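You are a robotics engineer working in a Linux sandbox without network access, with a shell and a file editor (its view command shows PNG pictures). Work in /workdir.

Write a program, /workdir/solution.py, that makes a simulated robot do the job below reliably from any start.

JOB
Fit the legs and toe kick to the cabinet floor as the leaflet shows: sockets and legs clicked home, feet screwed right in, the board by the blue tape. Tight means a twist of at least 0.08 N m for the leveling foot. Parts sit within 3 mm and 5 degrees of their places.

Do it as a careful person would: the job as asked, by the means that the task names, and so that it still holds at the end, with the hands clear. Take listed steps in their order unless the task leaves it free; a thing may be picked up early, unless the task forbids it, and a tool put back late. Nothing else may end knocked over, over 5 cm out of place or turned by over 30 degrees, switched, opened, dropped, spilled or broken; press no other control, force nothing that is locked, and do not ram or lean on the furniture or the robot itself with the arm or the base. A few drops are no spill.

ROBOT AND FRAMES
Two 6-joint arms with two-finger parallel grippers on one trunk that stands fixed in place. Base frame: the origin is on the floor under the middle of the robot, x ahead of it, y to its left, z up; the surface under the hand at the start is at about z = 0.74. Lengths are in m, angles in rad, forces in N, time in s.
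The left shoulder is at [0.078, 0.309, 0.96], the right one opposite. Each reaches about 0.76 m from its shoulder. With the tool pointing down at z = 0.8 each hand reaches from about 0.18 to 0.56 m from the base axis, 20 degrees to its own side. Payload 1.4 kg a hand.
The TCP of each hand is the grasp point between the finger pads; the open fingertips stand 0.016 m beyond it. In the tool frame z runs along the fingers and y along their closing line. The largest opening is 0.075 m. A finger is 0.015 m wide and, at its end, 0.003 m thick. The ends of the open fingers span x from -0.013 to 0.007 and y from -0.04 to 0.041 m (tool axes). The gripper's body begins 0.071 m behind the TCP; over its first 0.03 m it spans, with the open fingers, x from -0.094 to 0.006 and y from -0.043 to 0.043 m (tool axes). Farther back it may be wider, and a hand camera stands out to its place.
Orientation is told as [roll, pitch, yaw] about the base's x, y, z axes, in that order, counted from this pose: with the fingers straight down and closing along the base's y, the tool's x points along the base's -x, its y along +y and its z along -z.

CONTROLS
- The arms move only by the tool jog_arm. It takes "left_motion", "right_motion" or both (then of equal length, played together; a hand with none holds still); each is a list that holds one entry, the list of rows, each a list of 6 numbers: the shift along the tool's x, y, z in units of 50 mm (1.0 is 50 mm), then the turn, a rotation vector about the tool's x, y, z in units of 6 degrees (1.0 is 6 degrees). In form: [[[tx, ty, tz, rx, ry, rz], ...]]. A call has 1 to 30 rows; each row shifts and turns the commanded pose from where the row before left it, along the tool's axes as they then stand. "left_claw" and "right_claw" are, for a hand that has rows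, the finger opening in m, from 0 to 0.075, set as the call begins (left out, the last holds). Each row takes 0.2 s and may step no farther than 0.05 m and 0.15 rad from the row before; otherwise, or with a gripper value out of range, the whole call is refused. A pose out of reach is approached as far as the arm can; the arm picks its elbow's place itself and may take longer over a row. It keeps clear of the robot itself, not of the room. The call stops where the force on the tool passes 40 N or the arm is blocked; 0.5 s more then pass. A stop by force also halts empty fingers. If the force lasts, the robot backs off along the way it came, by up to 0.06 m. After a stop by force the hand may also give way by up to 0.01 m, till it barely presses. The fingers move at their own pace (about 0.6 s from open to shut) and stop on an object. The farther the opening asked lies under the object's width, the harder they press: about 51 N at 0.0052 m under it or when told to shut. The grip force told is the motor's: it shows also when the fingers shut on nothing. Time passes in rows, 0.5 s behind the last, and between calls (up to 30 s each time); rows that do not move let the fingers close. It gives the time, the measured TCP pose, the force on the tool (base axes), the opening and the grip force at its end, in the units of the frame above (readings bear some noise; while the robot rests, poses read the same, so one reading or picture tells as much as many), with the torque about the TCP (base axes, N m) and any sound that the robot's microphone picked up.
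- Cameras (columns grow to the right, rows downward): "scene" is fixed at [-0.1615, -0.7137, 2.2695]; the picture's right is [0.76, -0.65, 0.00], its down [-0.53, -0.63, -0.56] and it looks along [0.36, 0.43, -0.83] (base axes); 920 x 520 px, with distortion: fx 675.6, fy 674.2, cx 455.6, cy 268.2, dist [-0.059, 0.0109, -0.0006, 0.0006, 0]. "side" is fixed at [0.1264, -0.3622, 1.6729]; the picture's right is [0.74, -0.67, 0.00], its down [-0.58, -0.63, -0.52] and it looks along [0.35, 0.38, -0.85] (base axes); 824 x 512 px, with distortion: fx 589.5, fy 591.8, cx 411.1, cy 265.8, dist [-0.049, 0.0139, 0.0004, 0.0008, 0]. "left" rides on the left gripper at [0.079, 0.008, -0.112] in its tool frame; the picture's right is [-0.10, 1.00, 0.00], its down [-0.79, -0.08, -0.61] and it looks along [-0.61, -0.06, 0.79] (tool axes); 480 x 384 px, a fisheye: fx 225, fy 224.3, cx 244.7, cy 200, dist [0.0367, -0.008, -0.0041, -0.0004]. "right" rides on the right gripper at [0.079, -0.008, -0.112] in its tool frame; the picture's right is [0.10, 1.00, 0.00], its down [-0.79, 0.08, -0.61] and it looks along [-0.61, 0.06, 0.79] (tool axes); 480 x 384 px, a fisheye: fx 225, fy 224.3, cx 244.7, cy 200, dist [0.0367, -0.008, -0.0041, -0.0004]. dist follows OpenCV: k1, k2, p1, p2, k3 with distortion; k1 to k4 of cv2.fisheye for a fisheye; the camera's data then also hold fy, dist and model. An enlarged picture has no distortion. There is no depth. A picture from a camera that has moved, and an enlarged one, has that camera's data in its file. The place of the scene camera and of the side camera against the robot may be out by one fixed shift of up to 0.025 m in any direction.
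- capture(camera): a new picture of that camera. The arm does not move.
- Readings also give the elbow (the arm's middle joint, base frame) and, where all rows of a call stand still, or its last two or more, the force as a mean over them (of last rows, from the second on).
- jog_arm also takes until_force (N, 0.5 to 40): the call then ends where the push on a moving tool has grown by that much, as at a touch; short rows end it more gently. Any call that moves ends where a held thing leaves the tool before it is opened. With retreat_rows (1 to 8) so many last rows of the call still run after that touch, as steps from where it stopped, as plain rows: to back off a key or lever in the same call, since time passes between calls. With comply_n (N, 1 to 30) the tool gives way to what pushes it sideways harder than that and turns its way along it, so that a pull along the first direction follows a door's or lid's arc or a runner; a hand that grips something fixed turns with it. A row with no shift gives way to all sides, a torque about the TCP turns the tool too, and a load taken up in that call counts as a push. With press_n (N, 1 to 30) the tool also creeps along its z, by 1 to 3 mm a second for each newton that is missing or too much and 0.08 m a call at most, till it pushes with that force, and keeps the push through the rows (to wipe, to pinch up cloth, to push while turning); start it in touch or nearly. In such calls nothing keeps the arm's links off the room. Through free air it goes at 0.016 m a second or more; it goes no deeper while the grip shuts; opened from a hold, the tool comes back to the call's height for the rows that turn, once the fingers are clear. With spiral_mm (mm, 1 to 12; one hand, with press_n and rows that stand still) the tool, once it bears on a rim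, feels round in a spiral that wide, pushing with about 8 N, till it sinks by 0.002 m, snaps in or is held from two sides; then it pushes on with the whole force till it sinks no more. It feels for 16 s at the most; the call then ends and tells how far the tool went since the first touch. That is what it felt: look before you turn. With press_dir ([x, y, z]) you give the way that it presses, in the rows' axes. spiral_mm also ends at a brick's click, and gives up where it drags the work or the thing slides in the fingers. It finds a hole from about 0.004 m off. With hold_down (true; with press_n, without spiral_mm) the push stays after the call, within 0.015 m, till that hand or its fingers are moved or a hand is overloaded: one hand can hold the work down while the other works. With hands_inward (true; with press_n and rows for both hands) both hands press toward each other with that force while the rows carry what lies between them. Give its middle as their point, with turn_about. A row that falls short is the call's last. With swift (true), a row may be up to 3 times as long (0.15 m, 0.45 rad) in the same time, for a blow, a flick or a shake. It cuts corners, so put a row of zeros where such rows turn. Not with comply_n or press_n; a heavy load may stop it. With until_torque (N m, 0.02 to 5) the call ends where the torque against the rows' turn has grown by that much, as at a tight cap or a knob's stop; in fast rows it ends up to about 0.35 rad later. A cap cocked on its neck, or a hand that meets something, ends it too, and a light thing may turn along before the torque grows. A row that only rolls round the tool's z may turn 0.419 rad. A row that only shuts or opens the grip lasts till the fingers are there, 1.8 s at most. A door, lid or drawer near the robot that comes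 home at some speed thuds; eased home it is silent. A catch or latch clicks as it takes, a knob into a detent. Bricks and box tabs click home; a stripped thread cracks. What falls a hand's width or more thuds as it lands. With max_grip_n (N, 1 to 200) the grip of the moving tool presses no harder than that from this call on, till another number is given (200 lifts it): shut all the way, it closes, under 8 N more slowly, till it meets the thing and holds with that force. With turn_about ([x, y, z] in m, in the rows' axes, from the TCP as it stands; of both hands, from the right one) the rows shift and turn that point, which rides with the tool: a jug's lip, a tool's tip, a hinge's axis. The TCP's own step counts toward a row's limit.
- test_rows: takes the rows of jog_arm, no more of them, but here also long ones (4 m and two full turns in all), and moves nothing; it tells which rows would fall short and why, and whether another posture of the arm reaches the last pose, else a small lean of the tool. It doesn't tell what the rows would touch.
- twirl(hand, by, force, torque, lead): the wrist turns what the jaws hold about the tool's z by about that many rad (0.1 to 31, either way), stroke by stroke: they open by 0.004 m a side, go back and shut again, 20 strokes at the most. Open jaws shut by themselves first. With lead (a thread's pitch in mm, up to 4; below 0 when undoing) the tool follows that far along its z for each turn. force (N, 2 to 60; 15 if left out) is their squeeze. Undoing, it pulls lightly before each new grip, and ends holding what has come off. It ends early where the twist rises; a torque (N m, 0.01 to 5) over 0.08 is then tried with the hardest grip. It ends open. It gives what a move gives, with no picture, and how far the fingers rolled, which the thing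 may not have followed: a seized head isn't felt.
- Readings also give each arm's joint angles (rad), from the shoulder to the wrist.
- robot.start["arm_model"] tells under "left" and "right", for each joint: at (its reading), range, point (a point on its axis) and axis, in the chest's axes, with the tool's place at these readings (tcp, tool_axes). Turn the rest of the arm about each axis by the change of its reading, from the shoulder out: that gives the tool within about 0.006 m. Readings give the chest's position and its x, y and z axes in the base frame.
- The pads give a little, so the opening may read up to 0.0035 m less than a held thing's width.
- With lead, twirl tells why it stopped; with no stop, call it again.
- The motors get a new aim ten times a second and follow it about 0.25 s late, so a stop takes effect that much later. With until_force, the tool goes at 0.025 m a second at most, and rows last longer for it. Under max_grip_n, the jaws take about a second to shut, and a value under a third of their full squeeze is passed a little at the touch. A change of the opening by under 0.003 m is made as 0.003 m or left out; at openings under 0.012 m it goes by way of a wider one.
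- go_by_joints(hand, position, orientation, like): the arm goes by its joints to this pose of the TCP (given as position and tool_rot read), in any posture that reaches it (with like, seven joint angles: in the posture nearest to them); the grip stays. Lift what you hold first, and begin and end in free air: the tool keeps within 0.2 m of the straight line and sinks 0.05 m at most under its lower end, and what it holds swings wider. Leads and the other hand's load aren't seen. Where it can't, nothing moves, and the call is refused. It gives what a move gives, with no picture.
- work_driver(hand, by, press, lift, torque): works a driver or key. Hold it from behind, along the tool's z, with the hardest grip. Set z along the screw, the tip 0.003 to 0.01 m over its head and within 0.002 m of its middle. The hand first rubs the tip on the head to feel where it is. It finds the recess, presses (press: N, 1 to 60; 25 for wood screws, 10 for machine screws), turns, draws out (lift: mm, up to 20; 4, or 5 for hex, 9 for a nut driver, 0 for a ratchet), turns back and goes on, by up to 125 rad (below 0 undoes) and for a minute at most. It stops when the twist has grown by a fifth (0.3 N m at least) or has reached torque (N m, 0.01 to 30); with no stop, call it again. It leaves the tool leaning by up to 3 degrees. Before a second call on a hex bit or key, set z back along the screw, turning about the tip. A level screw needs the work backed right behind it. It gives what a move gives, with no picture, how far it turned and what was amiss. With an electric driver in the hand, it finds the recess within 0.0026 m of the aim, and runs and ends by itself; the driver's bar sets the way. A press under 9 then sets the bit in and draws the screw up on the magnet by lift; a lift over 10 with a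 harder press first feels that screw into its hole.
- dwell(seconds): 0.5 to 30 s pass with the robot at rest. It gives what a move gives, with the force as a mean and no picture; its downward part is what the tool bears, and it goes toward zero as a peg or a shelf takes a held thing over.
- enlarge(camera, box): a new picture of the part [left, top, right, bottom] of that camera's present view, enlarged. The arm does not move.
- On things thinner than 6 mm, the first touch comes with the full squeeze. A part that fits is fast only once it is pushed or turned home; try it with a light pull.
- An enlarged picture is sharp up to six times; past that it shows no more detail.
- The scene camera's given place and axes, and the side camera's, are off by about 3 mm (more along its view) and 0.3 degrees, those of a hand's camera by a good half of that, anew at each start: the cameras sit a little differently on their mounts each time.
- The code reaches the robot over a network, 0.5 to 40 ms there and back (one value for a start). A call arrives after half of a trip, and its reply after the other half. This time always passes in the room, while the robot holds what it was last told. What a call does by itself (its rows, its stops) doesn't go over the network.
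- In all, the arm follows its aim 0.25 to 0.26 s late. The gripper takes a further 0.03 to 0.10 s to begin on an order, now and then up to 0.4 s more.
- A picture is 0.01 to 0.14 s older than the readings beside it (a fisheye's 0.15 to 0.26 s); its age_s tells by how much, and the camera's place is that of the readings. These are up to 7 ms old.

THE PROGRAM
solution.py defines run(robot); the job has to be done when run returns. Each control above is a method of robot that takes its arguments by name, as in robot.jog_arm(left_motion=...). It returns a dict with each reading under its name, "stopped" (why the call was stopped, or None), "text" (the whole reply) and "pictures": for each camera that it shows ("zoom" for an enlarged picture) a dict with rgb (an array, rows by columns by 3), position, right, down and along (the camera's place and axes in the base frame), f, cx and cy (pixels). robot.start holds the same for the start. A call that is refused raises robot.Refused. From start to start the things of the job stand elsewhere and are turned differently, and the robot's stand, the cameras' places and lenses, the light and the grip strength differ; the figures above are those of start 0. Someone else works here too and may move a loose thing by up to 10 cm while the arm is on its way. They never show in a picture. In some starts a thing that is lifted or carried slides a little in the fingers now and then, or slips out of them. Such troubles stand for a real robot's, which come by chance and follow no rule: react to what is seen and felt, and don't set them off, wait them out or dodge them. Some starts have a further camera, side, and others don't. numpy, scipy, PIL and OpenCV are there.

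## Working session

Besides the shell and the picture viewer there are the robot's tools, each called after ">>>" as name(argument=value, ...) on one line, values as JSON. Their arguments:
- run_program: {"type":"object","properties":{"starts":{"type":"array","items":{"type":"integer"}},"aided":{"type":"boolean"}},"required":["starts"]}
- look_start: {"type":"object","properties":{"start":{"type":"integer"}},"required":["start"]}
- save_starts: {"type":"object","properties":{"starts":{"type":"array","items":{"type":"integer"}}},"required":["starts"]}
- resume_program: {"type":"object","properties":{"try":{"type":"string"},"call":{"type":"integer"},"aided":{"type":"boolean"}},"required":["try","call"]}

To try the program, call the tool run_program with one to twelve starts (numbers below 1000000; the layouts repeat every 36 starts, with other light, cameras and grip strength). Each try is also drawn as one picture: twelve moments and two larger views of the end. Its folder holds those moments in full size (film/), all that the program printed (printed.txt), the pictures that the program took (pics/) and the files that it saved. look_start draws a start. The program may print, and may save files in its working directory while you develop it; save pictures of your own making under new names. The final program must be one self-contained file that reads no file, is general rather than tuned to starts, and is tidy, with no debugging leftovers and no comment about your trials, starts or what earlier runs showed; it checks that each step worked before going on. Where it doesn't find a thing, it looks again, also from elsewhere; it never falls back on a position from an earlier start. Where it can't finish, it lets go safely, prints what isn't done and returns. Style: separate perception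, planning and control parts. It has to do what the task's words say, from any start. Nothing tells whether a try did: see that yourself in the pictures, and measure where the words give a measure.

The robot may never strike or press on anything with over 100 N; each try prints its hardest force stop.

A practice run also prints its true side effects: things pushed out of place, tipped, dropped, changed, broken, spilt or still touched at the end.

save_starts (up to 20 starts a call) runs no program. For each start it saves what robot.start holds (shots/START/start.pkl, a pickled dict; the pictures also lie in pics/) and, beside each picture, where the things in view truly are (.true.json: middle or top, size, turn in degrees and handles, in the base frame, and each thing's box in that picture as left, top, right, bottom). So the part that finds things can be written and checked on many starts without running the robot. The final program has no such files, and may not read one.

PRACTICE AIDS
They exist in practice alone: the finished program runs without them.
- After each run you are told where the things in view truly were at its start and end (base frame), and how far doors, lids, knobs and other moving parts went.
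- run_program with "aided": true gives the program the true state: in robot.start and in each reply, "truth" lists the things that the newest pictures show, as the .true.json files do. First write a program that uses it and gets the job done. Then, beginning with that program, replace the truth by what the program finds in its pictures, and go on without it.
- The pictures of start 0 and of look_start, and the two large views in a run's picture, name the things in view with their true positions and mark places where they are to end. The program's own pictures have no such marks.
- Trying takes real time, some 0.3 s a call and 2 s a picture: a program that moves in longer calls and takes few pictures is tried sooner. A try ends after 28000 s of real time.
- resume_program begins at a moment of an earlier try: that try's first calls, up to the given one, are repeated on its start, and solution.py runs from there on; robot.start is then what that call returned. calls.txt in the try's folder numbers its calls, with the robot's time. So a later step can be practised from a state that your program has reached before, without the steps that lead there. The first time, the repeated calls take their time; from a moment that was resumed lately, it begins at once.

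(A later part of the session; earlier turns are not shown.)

```bash
cd /workdir; cat dev_x.py dev_f.py dev_r.py dev_b.py dev_1.py dv.sh; ls runs | tail -5; cat runs/047*/printed.txt | tail -50
```

```text
RESUME=[('039_start28',251,439.1),('039_start10',235,370.1),('039_start15',228,337.6),('039_start5',238,377.3)]
FLEX=False
def tb():
    G['spy'].capture(camera='scene');T=G['spy'].truth;T=T['things'] if isinstance(T,dict) else T
    return [('%.0f %.0f %.0f t%d y%d %s'%(*np.array(t['centre'])/MM,t['tilt'],t['yaw'],(np.array(t['foot_top_z'])/MM-740).round().astype(int))) for t in T if t['name']=='toe kick board']
def STEP(job):
    G['verbose']=0;F,S,W=job.fitter,job.scout,job.world
    move,pinch=job.planner.board_move(S.find_board(),W.home(BOARD,None));arm=move.arm
    print(brief(move),'skew %.0f along %.0f'%(rotation_vector(pinch@inverse(move.grasp))[0]/DEG,move.grasp[0,3]/MM),tb())
    def say(tag,start,point,relief):
        print(tag,'%.1fN'%relief,mm((apply(arm.pose,point)-apply(start,point))@W.panel.pose[:3,:3]),'w%.1f'%(arm.width/MM),'Fz%.0f'%arm.force[2],*tb())
    F.take_board(move,pinch,20,say)
    old=arm.load.seat.copy();S.gauge_held_board(arm,S.watch_board(arm,face=True),SHIFTED_BOARD);print('seat',tw(old@shift(0,0,.076),arm.load.seat@shift(0,0,.076)))
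def rt(job,w):
    w.view();T=G['spy'].truth;T=T['things'] if isinstance(T,dict) else T
    f=[t for t in T if t['name']=='cabinet floor'][0];P=shift(*f['centre'][:2],PANEL_Z)@turn('z',f['yaw']*DEG)
    def near(n): return sorted([(apply(inverse(P),np.array(t['centre']))/MM,t) for t in T if t['name']==n and abs(apply(inverse(P),np.array(t['centre']))[0])<.17 and abs(apply(inverse(P),np.array(t['centre']))[1]-.1)<.05],key=lambda x:x[0][0])
    S=near('leg socket');C=near('toe kick clip');B=near('toe kick board');o=np.mean([p for p,_ in S],0)*[1,1,0]-[0,78,0] if len(S)==2 else np.zeros(3)
    return ' '.join('%.0f %.0f t%d'%(*(p-o)[1:],t['tilt']) for p,t in B)+' c'+','.join('%.0f/%d'%(p[1]-s[1],t['tilt']) for (p,t),(s,_) in zip(C,S))
def restart(job):
    F,S,W=job.fitter,job.scout,job.world;arm=job.holder;w=[a for a in job.arms if a is not arm][0]
    arm.steer(shift(0,0,40*MM)@arm.pose,step=4*MM);n=Nudge(arm)
    F.slide_in(arm,lambda:S.gauge_held_board(arm,w));return n,w
def funnel(job,n,w,tests):
    F,S,W=job.fitter,job.scout,job.world;arm=n.arm;load=arm.load
    for k,(tilt,back,push,gap,way) in enumerate(tests):
        if k: F.regrip_board(arm,load)
        F.stand_board(n,w,tilt,back,push);home=W.home(BOARD,None)
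        def at(): t=twist_between(np.eye(4),inverse(home)@arm.linkage.true_pose(arm.joints)@load.seat);return '(%.1f %.1f r%.1f)'%(t[1]/MM,t[2]/MM,t[3]/DEG)
        s=[str((tilt,back,push,gap,way)),at(),rt(job,w)]
        arm.play([],claw=gap*MM,rest=5);s+=['| ajar %.1f'%(arm.width/MM),rt(job,w)]
        n.rest();p0=arm.pose@load.seat
        for y in np.arange(1,way+.1,1): n.to(shift(*y*MM*home[:3,1])@p0)
        s+=['| laid %.1f %.1f'%tuple((place_of(arm.pose@load.seat)-place_of(p0))@home[:3,1:3]/MM),rt(job,w)]
        arm.play([],claw=38*MM,rest=12);s+=['| OPEN',rt(job,w)];print(*s)
def funnel2(job,n,w,tests):
    F,S,W=job.fitter,job.scout,job.world;arm=n.arm;load=arm.load;L=arm.linkage
    print('friction',(n.friction/DEG).round(2),(n.friction/L.MOTOR_GIVE).round(2),'sag',(n.sag/DEG).round(2));sag=n.sag.copy()
    for k,(tilt,pull,push,last,gap,way) in enumerate(tests):
        if k: F.regrip_board(arm,load)
        n.sag=sag.copy()
        arm.steer(shift(0,0,3*MM)@arm.pose,step=2*MM);home=S.gauge_held_board(arm,w);out=home[:3,1]
        def at(): t=twist_between(np.eye(4),inverse(home)@arm.linkage.true_pose(arm.joints)@load.seat);return '(%.1f %.1f r%.1f)'%(t[1]/MM,t[2]/MM,t[3]/DEG)
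        def seen():
            b=Thing(BOARD,home);hold,arm.load=arm.load,None;m=S.gauge_left_board(b,[w,arm]);arm.load=hold
            return 'None' if m is None else '<%.1f r%.1f>'%(m[1]/MM,m[3]/DEG)
        g=lambda y,z:home@shift(0,y*MM,z*MM)@turn('x',-tilt*DEG)
        n.to(g(0,2.5));n.to(g(1.6,2.5),pull*out);s=[str((tilt,pull,push,last,gap,way)),at()]
        n.to(g(1.6,1),pull*out);n.to(g(1.6,-1),pull*out-push*UP);s+=[at(),rt(job,w)]
        n.rest(last*out-3*UP);s+=['| rest',at(),rt(job,w)]
        arm.play([],claw=gap*MM,rest=5);s+=['| ajar',at(),rt(job,w),seen()]
        if way:
            p0=arm.pose
            for _ in range(4):
                left=way*MM-(place_of(arm.pose)-place_of(p0))@out
                if left>.4*MM: arm.steer(shift(*left*out)@arm.pose,step=.3*MM)
            s+=['| laid',at(),rt(job,w)]
            arm.play([],claw=38*MM,rest=12);s+=['| OPEN',rt(job,w),seen()]
        print(*s)
@guarded
def run(robot):
    job=setup(robot)
    key=round(robot.start['clock'],1)
    folder,n=min(RESUME,key=lambda r:abs(r[2]-key))[:2]
    restore(job,'/workdir/runs/'+folder,n);G['spy'].n+=n;G['pic0']=len(robot.start.get('pictures') or {})
    for a in job.arms: a.note(robot.start)
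    try:
        G['verbose']=1;G['flex']=FLEX
        job.TRIES=3
        STEP(job)
    finally: finish(job)
@guarded
def run(robot):
    job=setup(robot);G['cap']=1100
    try:
        if job.persist(job.prepare):
            for t in job.world.loose: log(brief(t),t.ends_known)
            log('panel',mm(place_of(job.world.panel.pose)),'%.1f'%(yaw_of(job.world.panel.pose)/DEG),[mm(a.linkage.errors[8:11]) for a in job.arms],len([t for t in job.world.fixtures if t.shape is LEAFLET]))
            G['verbose']=1;checkpoint(job,'room');job.TRIES=4
            globals()['CLIP_LEAD']=0.0
            if job.persist(job.make_room) and all(job.persist(job.fit,sh,h) for sh in(SOCKET,CLIP) for h in CLIP_HOLES):
                W=job.world
                for sh in (LEG,FOOT):
                    for h in HOLES: W.fitted[sh,h]=Thing(sh,W.home(sh,h))
                job.persist(job.fit_board)
        if not job.persist(job.withdraw): job.give_up()
    finally: finish(job)
@guarded
def run(robot):
    job=setup(robot)
    try:
        if job.persist(job.prepare):
            for t in job.world.loose: log(brief(t),t.ends_known)
            log('panel',mm(place_of(job.world.panel.pose)),'%.1f'%(yaw_of(job.world.panel.pose)/DEG))
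            G['verbose']=1;checkpoint(job,'room')
            if job.persist(job.make_room): job.work()
        if not job.persist(job.withdraw): job.give_up()
        job.report()
    finally: finish(job)
#!/bin/bash
cd /workdir; ./mk.sh; cat sol.py dev_head.py dev_main.py $1 > solution.py; python -c "import solution"
044_start54
044_start64
045_start11
046_start28
047_start10
right board@[671.0 18.0 783.9]/0 c10.5 lean40 al40 final skew 30 along 37 ['668 20 784 t0 y-90 [ 0 88]']
pinched 4.0N [-2.2 -3.2 1.2] w20.7 Fz2 667 21 784 t2 y-90 [ 0 88]
rise 0 4.0N [-0.3 -0.8 1.8] w20.7 Fz4 668 21 784 t2 y-90 [ 0 88]
rise 0 4.1N [-0.8 -0.2 1.8] w21.1 Fz5 668 21 784 t1 y-90 [ 0 88]
rise 2 4.2N [-1.4 0.8 5.0] w20.3 Fz-1 669 22 784 t0 y-90 [ 0 88]
rise 5 4.0N [-3.2 2.8 15.0] w14.4 Fz-1 671 22 784 t5 y-90 [ 0 89]
rise 8 3.4N [-5.7 19.3 31.5] w0.0 Fz1 667 22 784 t0 y-90 [ 0 88]
rise 11 0.0N [-4.4 4.8 22.9] w0.0 Fz-1 667 22 784 t0 y-90 [ 0 88]
rise 14 0.0N [-3.3 -0.8 23.4] w0.0 Fz-1 667 22 784 t0 y-90 [ 0 88]
rise 17 0.0N [-2.6 -5.4 26.9] w0.0 Fz-1 667 22 784 t0 y-90 [ 0 88]
rise 20 0.0N [-3.5 -10.3 29.3] w0.0 Fz-1 667 22 784 t0 y-90 [ 0 88]
rise 23 0.0N [-2.6 -14.7 33.5] w0.0 Fz-1 667 22 784 t0 y-90 [ 0 88]
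rise 36 0.0N [-2.4 -34.4 44.7] w0.0 Fz-0 667 22 784 t0 y-90 [ 0 88]
hard 0.0N [-2.5 -34.4 44.7] w0.0 Fz-1 667 22 784 t0 y-90 [ 0 88]
t 432 n 280 fitted 12
CRASH Setback('the board slipped out of the hand') [('STEP', 2920), ('g', 2718), ('take_board', 2338), ('check_hold', 2092)]
```

```bash
cd /workdir; cat src/a_base.py
```

```text
"""Fit four sockets, two clips, four legs, four feet and the toe kick board to a cabinet floor.

The file has five parts: geometry and models, perception, planning, control, and the job itself.
Lengths are in metres and angles in radians; a pose is a 4 x 4 matrix in the base frame.
"""
import itertools
from contextlib import contextmanager, suppress
from dataclasses import dataclass

import cv2
import numpy as np
from scipy.ndimage import gaussian_filter1d
from scipy.optimize import least_squares
from scipy.spatial.transform import Rotation

# ======================================================================================
# Geometry and models
# ======================================================================================

MM = 0.001
DEG = np.pi / 180
UP = np.array([0.0, 0.0, 1.0])
TABLE_Z = 0.74
PANEL_Z = 0.758


class Setback(Exception):
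    """A step did not work out; it may be tried again."""


def unit(vectors):
    return vectors / (np.linalg.norm(vectors, axis=-1, keepdims=True) + 1e-12)


def wrap(angle):
    return (angle + np.pi) % (2 * np.pi) - np.pi


def shift(x=0.0, y=0.0, z=0.0):
    """Translation, or a stack of them."""
    offset = np.stack(np.broadcast_arrays(x, y, z), -1)
    poses = np.tile(np.eye(4), offset.shape[:-1] + (1, 1))
    poses[..., :3, 3] = offset
    return poses


def turn(axis, angle):
    """Rotation about the axis 'x', 'y' or 'z', or a stack of them."""
    i, j = {"x": (1, 2), "y": (2, 0), "z": (0, 1)}[axis]
    poses = np.tile(np.eye(4), np.shape(angle) + (1, 1))
    poses[..., i, i] = poses[..., j, j] = np.cos(angle)
    poses[..., j, i] = np.sin(angle)
    poses[..., i, j] = -np.sin(angle)
    return poses


FINGERS_DOWN = turn("y", np.pi)
inverse = np.linalg.inv


def apply(pose, points):
    return points @ np.swapaxes(pose[..., :3, :3], -1, -2) + (pose[:3, 3] if pose.ndim == 2 else pose[..., None, :3, 3])


def place_of(pose):
    return pose[..., :3, 3]


def yaw_of(pose):
    return np.arctan2(pose[1, 0], pose[0, 0])


def rotation_vector(matrix):
    return Rotation.from_matrix(matrix[..., :3, :3]).as_rotvec()


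def moved(pose, twist, pivot=None):
    """The pose turned by twist[3:] about the pivot (its own origin if none) and shifted by twist[:3]."""
    pivot = place_of(pose) if pivot is None else pivot
    motion = np.eye(4)
    motion[:3, :3] = Rotation.from_rotvec(twist[3:]).as_matrix()
    motion[:3, 3] = pivot + twist[:3] - motion[:3, :3] @ pivot
    return motion @ pose


def twist_between(start, end):
    """The twist for which moved(start, twist) is end."""
    return np.concatenate([place_of(end) - place_of(start), rotation_vector(end @ inverse(start))], -1)


def between(start, end, length, angle):
    """Evenly spaced poses after the start and up to the end, no farther apart than the length and the angle."""
    twist = twist_between(start, end)
    count = 1 + int(max(np.linalg.norm(twist[:3]) / length, np.linalg.norm(twist[3:]) / angle))
    return [moved(start, twist * (k + 1) / count) for k in range(count)]


def turn_between(start, end):
    """The shortest rotation vector that takes one direction to another."""
    axis = np.cross(start, end)
    return unit(axis) * np.arctan2(np.linalg.norm(axis), start @ end)


def lean_of(pose, other=np.eye(4)):
    """The angle between the z axes of two poses."""
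    return np.arccos(np.clip(pose[:3, 2] @ other[:3, 2], -1, 1))


def level(pose, height):
    """The upright pose with the same place and heading, at the given height."""
    return shift(pose[0, 3], pose[1, 3], height) @ turn("z", yaw_of(pose))


class Solid:
    """A box, or the upright cylinder that fits into it; given in millimetres."""

    def __init__(self, x, y, z, round_=False):
        low, high = np.array([x, y, z], float).T * MM
        self.middle, self.half, self.round = (low + high) / 2, (high - low) / 2, round_

    def distance(self, points):
        """Signed distance of points from the surface."""
        over = np.abs(points - self.middle)
        if self.round:
            over = [np.hypot(over[..., 0], over[..., 1]) - self.half[0], over[..., 2] - self.half[2]]
        else:
            over = [over[..., i] - self.half[i] for i in range(3)]
        return np.sqrt(sum(np.maximum(o, 0) ** 2 for o in over)) + np.minimum(np.maximum.reduce(over), 0)

    def entry(self, eye, rays, shrink):
        """Multiple of each ray at which it enters the solid; infinite where it misses."""
        eye, half = eye - self.middle, self.half - shrink
        rays = np.where(np.abs(rays) < 1e-9, 1e-9, rays)
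        near, far = (-np.sign(rays) * half - eye) / rays, (np.sign(rays) * half - eye) / rays
        if self.round:
            square, along = (rays[:, :2] ** 2).sum(1), rays[:, :2] @ eye[:2]
            root = along ** 2 - square * (eye[:2] @ eye[:2] - half[0] ** 2)
            reach = np.sign(root) * np.sqrt(np.abs(root))
            near[:, 0], far[:, 0] = (-along - reach) / square, (-along + reach) / square
        near, far = near.max(1), far.min(1)
        return np.where((near < far) & (far > 0), near, np.inf)

    def corners(self):
        if self.round:
            ring = circle(self.half[0] / MM, 0, 24)[:, :3]
            return np.vstack([ring - self.half * UP, ring + self.half * UP]) + self.middle
        return self.middle + self.half * np.array(list(itertools.product((-1, 1), repeat=3)))

    def edges(self, spacing):
        """Points along the sharp edges, each with its tangent."""
        if self.round:
            radius = self.half[0] / MM
            return np.vstack([circle(radius, (self.middle[2] + side * self.half[2]) / MM, int(6.3 * radius / spacing))
                              for side in (-1, 1)])
        return np.vstack([line(a / MM, b / MM, spacing) for a, b in itertools.combinations(self.corners(), 2)
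                          if np.count_nonzero(a - b) == 1 and np.linalg.norm(a - b) > 8 * MM])


def cylinder(radius, bottom, top):
    return Solid((-radius, radius), (-radius, radius), (bottom, top), round_=True)


def circle(radius, height, count, middle=(0, 0)):
    """Rows of point and tangent, anticlockwise round a level circle given in millimetres."""
    angle = (np.arange(count) + 0.5) * 2 * np.pi / count
    cos, sin = np.cos(angle), np.sin(angle)
    points = np.c_[middle[0] + radius * cos, middle[1] + radius * sin, np.full(count, height)]
    return np.c_[points * MM, -sin, cos, np.zeros(count)]


def line(start, end, spacing):
    """Rows of point and tangent along a straight edge given in millimetres."""
    start, span = np.array(start, float), np.subtract(end, start)
    count = max(2, int(np.linalg.norm(span) / spacing))
    points = start + (np.arange(count)[:, None] + 0.5) / count * span
    return np.c_[points * MM, np.tile(unit(span), (count, 1))]


def rectangle(x, y, spacing, z=0):
    corners = [(x[0], y[0], z), (x[1], y[0], z), (x[1], y[1], z), (x[0], y[1], z)]
    return np.vstack([line(corners[i - 1], corners[i], spacing) for i in range(4)])


def reverse(edges):
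    return edges * [1, 1, 1, -1, -1, -1]


class Shape:
    """A kind of thing: its solids, the edges that a camera sees on it and how it may come to rest.

    Each tint weighs the logarithms of red, green and blue so that the thing stands out from some
    background. A flat shape is seen by its marks alone, which have the thing on their left.
    Besides upright, it may rest in the attitudes that a tilt and a spin before it give, in degrees.
    """

    def __init__(self, name, solids, tints=(0, 0, 0), marks=(), spacing=3.0, flat=False, rests=()):
        self.name, self.solids, self.flat = name, solids, flat
        self.tints, self.spacing = np.array(tints, np.float32, ndmin=2), spacing
        self.rests = [turn("y", tilt * DEG) @ turn("z", spin * DEG) for tilt, spin in [(0, 0), *rests]]
        self.edges = np.vstack(list(marks) + ([] if flat else [solid.edges(spacing) for solid in solids]))
        self.corners = np.vstack([solid.corners() for solid in solids])
        self.middle = (self.corners.min(0) + self.corners.max(0)) / 2
        self.radius = np.linalg.norm(self.corners - self.middle, axis=1).max()
        self.round = all(solid.round for solid in solids)
        if solids[0].round:
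            self.middle = self.middle * UP

    def distance(self, points):
        return np.minimum.reduce([solid.distance(points) for solid in self.solids])

    def entry(self, eye, rays, shrink=0.0):
        return np.minimum.reduce([solid.entry(eye, rays, shrink) for solid in self.solids])

    def contrast(self, change):
        """How well a change of the colours' logarithms suits a step from the background onto this shape."""
        return (change @ self.tints.T).max(-1)

    def resting(self, spot, support, rest, yaw=0.0):
        """The pose in which it rests in that attitude on a level support, with its middle over the spot."""
        pose = turn("z", yaw) @ rest
        return shift(*(spot[:2] - apply(pose, self.middle)[:2]), support - apply(pose, self.corners)[:, 2].min()) @ pose


# Holes in the panel's frame: x along its length, y toward the blue tape, z up from its top face.
HOLES = {"left tape-side": (-155, 78), "right tape-side": (155, 78), "left plain": (-155, -78), "right plain": (155, -78)}
CLIP_HOLES = [name for name, (_, y) in HOLES.items() if y > 0]
DARK = [(-0.4, -0.4, -0.4), (-1.2, -0.3, 0.7)]

PANEL = Shape("cabinet floor", [Solid((-205, 205), (-135, 135), (-18, 0))], [(0.6, 0, 1.4), (-2, 0, 2)], flat=True, marks=[
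    *[rectangle((-205, 205), (-135, 135), 5, z) for z in (0, -18)], reverse(rectangle((-100, 100), (75, 99), 5)),
    *[reverse(circle(7.4, 0, 14, hole)) for hole in HOLES.values()]])
SOCKET = Shape("socket", [cylinder(21, 18, 42.8), cylinder(27, 13.8, 18), cylinder(7, 0.7, 13.8)], DARK,
               [circle(16.4, 42.4, 30)], rests=[(32, 0), (103, 0), (180, 0)])
LEG = Shape("leg", [cylinder(16, 0.8, 79.2)], DARK, [circle(11.3, 79.2, 24)], rests=[(90, 0)])  # its upper end is the open one
LEG_FLIPPED = shift(0, 0, 80 * MM) @ turn("x", np.pi)
FOOT = Shape("foot", [cylinder(25.3, 25, 37.8), cylinder(10.9, 0.8, 25)], [(-3, 0, 3), (-3, -1.5, 3)],
             [circle(15.7, 38, 30)], rests=[(60, 0), (180, 0)])
CLIP = Shape("clip", [cylinder(25.5, 0, 18)] + [Solid((-12, 12), y, (0, top)) for y, top in [
    ((27.2, 48.5), 4), ((27.2, 31.2), 24), ((44.5, 48.5), 24), ((27.2, 28), 30.2), ((47.7, 48.5), 30.2)]],
    (4, -4, 0), [circle(21.5, 18, 40)], rests=[(90, -17), (90, -163), (167, 90), (90, -90)])
CLIP_RING, CLIP_CHANNEL = Shape("ring", CLIP.solids[:1], CLIP.tints), Shape("channel", CLIP.solids[1:], CLIP.tints)
BOARD = Shape("board", [Solid((-205, 205), (-6, 6), (0, 88))], (1, -2.6, 0), spacing=6)
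LEAFLET = Shape("leaflet", [Solid((-215, 215), (-25, 305), (-110, 6))], (0.6, 0, 1.4), [rectangle((-210, 210), (0, 297), 6)], 6, flat=True)
LEAFLET_LEAN = shift(0, 0, 18 * MM) @ turn("x", 61 * DEG)
RACK = Shape("rack", [Solid((-19, 19), (-175, 175), (0, 15))], spacing=99)
ROBOT_BEAM = Shape("robot", [Solid((-100, 155), (-420, 420), (770, 865)), Solid((-100, 40), (-60, 60), (770, 1600))], spacing=999)

# Height of each part's origin over the panel when it is home, and how deep it goes into what takes it.
HOME_HEIGHT = {SOCKET: -13 * MM, CLIP: 5 * MM, LEG: 5 * MM, FOOT: 61 * MM, BOARD: 9 * MM}
DEPTH = {SOCKET: 13 * MM, CLIP: 25 * MM, LEG: 25 * MM, FOOT: 24 * MM, BOARD: 27 * MM}
PLACES = {SOCKET: list(HOLES), CLIP: CLIP_HOLES, LEG: list(HOLES), FOOT: list(HOLES), BOARD: [None]}  # in the leaflet's order
CLICKING = (SOCKET, LEG)
RECEIVER = {CLIP: SOCKET, LEG: SOCKET, FOOT: LEG}
TIPS = {BOARD: np.array([(-0.155, 0, 0), (0.155, 0, 0)])}  # the points that go in first, where that is not the origin
RACK_SPAN = 536 * MM  # between the two strips in which sockets and feet are laid out
CHANNEL = 37.8 * MM  # from the middle of a clip's ring to the middle of its channel
CLIP_LEAD = 3 * DEG  # a clip is set this far anticlockwise of its home, since tightening the foot takes it along
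THREAD_LENGTH, THREAD_PITCH = 9 * MM, 3 * MM
FOOT_WIDTH, FOOT_GRIP = 50.5 * MM, 31.5 * MM  # of the rim by which a foot is turned, and its height on the foot


@dataclass(eq=False)
class Thing:
    shape: Shape
    pose: np.ndarray
    ends_known: bool = True  # false for a leg that may lie the other way round

    @property
    def middle(self):
        return apply(self.pose, self.shape.middle)

    def sunk_into(self, home):
        """Whether it stands in that home, if not all the way down."""
        x, y, z = place_of(inverse(home) @ self.pose)
        return np.hypot(x, y) < 6 * MM and z < DEPTH[self.shape] - 3 * MM and lean_of(self.pose, home) < 7 * DEG


class World:
    """What the robot believes to be where."""

    def __init__(self):
        self.panel = None
        self.loose = []
        self.fitted = {}  # (shape, hole) -> Thing; the board has no hole
        self.last_seen = None  # where a part that has gone astray was last seen
        self.turned = dict.fromkeys(HOLES, 0.0)  # how far each foot has been turned
        self.tight = set()  # the holes whose feet are tight
        self.screwed = set()  # those at which, besides, any clip stands right
        self.fixtures = [Thing(ROBOT_BEAM, np.eye(4))]
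        self.ground = TABLE_Z + 0.09  # the hands stay over this height until the table has been looked over

    def things(self, without=()):
        every = self.fixtures + self.loose + list(self.fitted.values()) + ([self.panel] if self.panel else [])
        return [thing for thing in every if thing not in without]

    @contextmanager
    def hands_over(self, height):
        """Keep the hands that far over the table, on which things may stand unknown."""
        ground, self.ground = self.ground, max(self.ground, TABLE_Z + height)
        try:
            yield
        finally:
            self.ground = ground

    def lose(self, thing):
        """Strike a thing off, to be looked for again."""
        self.loose = [other for other in self.loose if other is not thing]
        self.last_seen = thing.middle

    def unfit(self, shape, hole):
        """Note that a part is not home, though it should still be at its place."""
        self.loose.append(self.fitted.pop((shape, hole)))

    def at_hand(self, shape):
        return [thing for thing in self.loose if thing.shape is shape]

    def missing(self, shape):
        """How many parts of a shape are not accounted for."""
        return len(PLACES[shape]) - sum(thing.shape is shape for thing in self.things())

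    def home(self, shape, hole):
        """The pose in which a part is to end."""
        x, y = np.array(HOLES[hole]) * MM if hole else (0.0, HOLES[CLIP_HOLES[0]][1] * MM + CHANNEL)
        return self.panel.pose @ shift(x, y, HOME_HEIGHT[shape])

    def move_panel(self, pose):
        for thing in self.fitted.values():
            thing.pose = pose @ inverse(self.panel.pose) @ thing.pose
        self.panel.pose = pose

    def support(self, spot):
        """Height of the surface under a spot."""
        local = apply(inverse(level(self.panel.pose, PANEL_Z)), np.r_[spot[:2], PANEL_Z])
        return PANEL_Z if PANEL.distance(local) < 1e-6 else TABLE_Z


# The hand in its tool frame, in millimetres: a finger's outline as x, z and thickness, and the body.
FINGER = np.array([(-6, 16, 3), (7, 16, 3), (7, -10, 8), (-28, -10, 8), (-50, -35, 19), (7, -50, 26), (-70, -47, 26),
                   (-95, -55, 26), (-95, -72, 26), (7, -72, 26)]) * MM
HAND_BODY = Solid((-95, 9), (-50, 50), (-125, -66))
FINGER_BALLS = np.array([(-4.5, 14.5, 1.5), (5.5, 14.5, 1.5), (4.5, 5, 2.5), (-12, 5, 2.5), (3.5, -7, 3.5), (-21, -7, 3.5),
                         (1, -20, 6), (-14, -20, 6), (-29, -20, 6), (-3, -36, 10), (-21, -36, 10), (-38, -36, 10),
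                         (-5, -55, 12), (-27, -55, 12), (-50, -55, 12), (-70, -58, 11), (-87, -62, 8)]) * MM
BODY_BALLS = np.array([(x, y, -78, 14) for x in (-6, -31, -56, -81) for y in (-31, 0, 31)] + [
    (-44, 0, -110, 34), (-44, 0, -140, 34), (-44, 0, -170, 42), (-84, 0, -101, 16), (10, 0, -126, 12), (35, 0, -126, 12),
    (60, 0, -126, 12), (88, 4, -123, 16), (88, -4, -123, 16)]) * MM
HAND = Shape("hand", [HAND_BODY, Solid((-40, 9), (-18, 18), (-66, 16)), Solid((-85, 105), (-30, 30), (-170, -100))], spacing=99)
LINK = Shape("link", [Solid((-42, 42), (-42, 42), (-42, 42))], spacing=99)
WIDEST = 0.075
FINGERTIP = np.array([0, 0, 16]) * MM
SHUT_TIPS = np.array(list(itertools.product((-6, 7), (-3, 3), (16,)))) * MM


def hand_balls(opening):
    """Rows of x, y, z and radius that fill out the hand."""
    x, z, radius = FINGER_BALLS.T
    return np.vstack([np.c_[x, side * (opening / 2 + radius), z, radius] for side in (-1, 1)] + [BODY_BALLS])


class Linkage:
    """An arm's geometry, and how its true joints and camera differ from those that are read."""

    SHOULDER_Z, SHOULDER_OUT, UPPER, LOWER, BEND, WRIST = 0.96, 0.02, 0.264, 0.25224, 0.24017, 0.0741
    TOOL = np.array([0.0439, 0.0, 0.1663])
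    LOW = np.array([-2.583, -1.536, BEND + 0.12, -1.536, 0.035, -2.059])
    HIGH = np.array([3.019, 2.059, 2.97, 1.536, 3.107, 2.059])
    FOLD = np.array([0, -0.49, 1, -0.51, 0, 0])  # bends the elbow so that the hand draws straight in
    # Radians by which each joint gives under a newton metre: in its motor, and in its link, where no reading shows it.
    MOTOR_GIVE = 1 / np.array([400, 350, 350, 13, 13, 13])
    MOST_GIVE = 0.33  # the robot takes a wrist that gives more than this for blocked
    LINK_GIVE = np.array([1, 1, 1, 0, 0, 0]) / 1000
    # Expected size of the errors: joint zeros, sag of two joints, a shift of the whole, the camera's mount.
    ERROR_SIZE = np.r_[np.array([0.7, 0.8, 0.8, 4, 3, 3.5, 0.6, 0.6]) * DEG, np.array([25, 15, 12, 1.7, 1.7, 1.7]) * MM, [0.17 * DEG] * 3]
    USUAL = np.array([0.3, 0.6, 1.75, 0.8, np.pi / 2, 0.3])  # in such a posture they nearly cancel at the fingers

    def __init__(self, side):
        self.sense = {"left": -1, "right": 1}[side]
        self.base = np.array([0.06, -0.3 * self.sense, self.SHOULDER_Z])
        self.errors = np.zeros(len(self.ERROR_SIZE))

    def joint_places(self, joints):
        """Elbow, wrist, and the joint that carries the hand."""
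        yaw, upper, elbow, wrist = np.moveaxis(joints, -1, 0)[:4]
        slope = np.stack([upper, upper + elbow - self.BEND, upper + elbow + wrist], -1)
        lengths = np.array([self.UPPER, self.LOWER, self.WRIST])
        out, up = self.SHOULDER_OUT + np.cumsum(lengths * np.sin(slope), -1), np.cumsum(lengths * np.cos(slope), -1)
        yaw = self.sense * yaw[..., None]
        return self.base + np.stack([out * np.cos(yaw), out * np.sin(yaw), up], -1)

    def forward(self, joints):
        yaw, upper, elbow, wrist, swing, roll = np.moveaxis(joints, -1, 0)
        pose = (turn("z", self.sense * yaw) @ turn("y", upper + elbow + wrist - np.pi)
                @ turn("x", self.sense * (np.pi / 2 - swing)) @ turn("z", -self.sense * roll) @ FINGERS_DOWN)
        pose[..., :3, 3] = self.joint_places(joints)[..., 2, :] + pose[..., :3, :3] @ self.TOOL
        return pose

    def backward(self, pose):
        """Joint angles for a tool pose; past its reach the elbow's angle goes below its range."""
        centre = place_of(pose) - pose[..., :3, :3] @ self.TOOL - self.base
        yaw = np.arctan2(centre[..., 1], centre[..., 0])
        local = turn("z", -yaw) @ pose @ FINGERS_DOWN
        slope = np.arctan2(local[..., 0, 2], local[..., 2, 2]) + np.pi
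        out = np.hypot(centre[..., 0], centre[..., 1]) - self.SHOULDER_OUT - self.WRIST * np.sin(slope)
        up = centre[..., 2] - self.WRIST * np.cos(slope)
        cosine = (out ** 2 + up ** 2 - self.UPPER ** 2 - self.LOWER ** 2) / (2 * self.UPPER * self.LOWER)
        bend = np.arccos(np.clip(cosine, -1, 1)) - np.maximum(cosine - 1, 0)
        upper = np.arctan2(out, up) - np.arctan2(self.LOWER * np.sin(bend), self.UPPER + self.LOWER * np.cos(bend))
        swing = np.pi / 2 + self.sense * np.arcsin(np.clip(local[..., 1, 2], -1, 1))
        roll = -self.sense * np.arctan2(local[..., 1, 0], local[..., 1, 1])
        return np.stack([self.sense * yaw, upper, bend + self.BEND, slope - upper - bend - self.BEND, swing, roll], -1)

    def jacobian(self, joints):
        """Columns of the tool's twist for a unit turn of each joint."""
        return twist_between(self.forward(joints), self.forward(joints + 1e-5 * np.eye(6))).T / 1e-5

    def within_reach(self, pose):
        """The pose, or else the nearest one that the joints' ranges allow."""
        joints = self.backward(pose)
        if self.slack(joints) > 0:
            return pose
        low = self.low(joints)
        fit = least_squares(lambda angles: twist_between(self.forward(angles), pose) * [1, 1, 1, 0.2, 0.2, 0.2],
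                            np.clip(joints, low + 0.01, self.HIGH - 0.01), bounds=(low, self.HIGH), max_nfev=20)
        return self.forward(fit.x)

    def torques(self, joints, push, point):
        """The joints' torques with which the hand pushes so at a point of its tool frame."""
        poses = self.true_pose(joints[..., None, :] + 1e-5 * np.eye(7, 6))
        places = place_of(poses) + np.einsum("...jab,...b->...ja", poses[..., :3, :3], point)
        return (places[..., :6, :] - places[..., 6:, :]) @ push / 1e-5

    def room(self, joints, senses):
        """How far each joint's aim may lead in that sense."""
        return np.minimum(np.where(senses > 0, self.HIGH - joints, joints - self.LOW) - 0.01, self.MOST_GIVE)

    def joint_error(self, joints):
        error = np.zeros(joints.shape) + self.errors[:6]
        forearm = np.sin(joints[..., 1] + joints[..., 2] - self.BEND)
        error[..., 1] += self.errors[6] * (np.sin(joints[..., 1]) + 0.6 * forearm)
        error[..., 2] += self.errors[7] * forearm
        return error

    def straightest(self, joints):
        """The elbow's bend at which the arm reaches farthest: the greater its errors that way, the sooner it falls short."""
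        outward = unit(self.joint_places(joints)[..., 1, :] - self.base)
        return np.sqrt(np.abs(outward @ self.errors[8:11]) / 0.135)[..., None]

    def true_pose(self, joints):
        """Where the tool is when the joints read so."""
        bend = joints[..., 2:3] - self.BEND
        fold = np.sqrt(bend ** 2 + self.straightest(joints) ** 4 / (bend ** 2 + 0.05)) - np.abs(bend)
        return shift(*self.errors[8:11]) @ self.forward(joints + self.joint_error(joints) + fold * self.FOLD)

    def read_joints(self, pose):
        """What the joints read when the tool is truly there."""
        joints = self.backward(shift(*-self.errors[8:11]) @ pose)
        joints = joints - self.joint_error(joints)
        folded = joints[..., 2:3] - self.BEND
        half = (np.maximum(folded, 0) ** 2 + 0.05) / 2
        bend = np.sqrt(np.maximum(half + np.sqrt(np.maximum(half ** 2 - self.straightest(joints) ** 4, 0)) - 0.05, 0))
        return joints + np.minimum(bend - folded, 0) * self.FOLD

    def camera_pose(self, joints, mount):
        return self.true_pose(joints) @ moved(mount, self.errors[11:])

    def low(self, joints):
        """The lower ends of the joints' useful ranges near that posture."""
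        return np.maximum(self.LOW, np.where(self.FOLD == 1, self.BEND + self.straightest(joints), -np.inf))

    def slack(self, joints):
        """How far the nearest joint is from the end of its range."""
        return np.minimum(joints - self.low(joints), self.HIGH - joints).min(-1)
```

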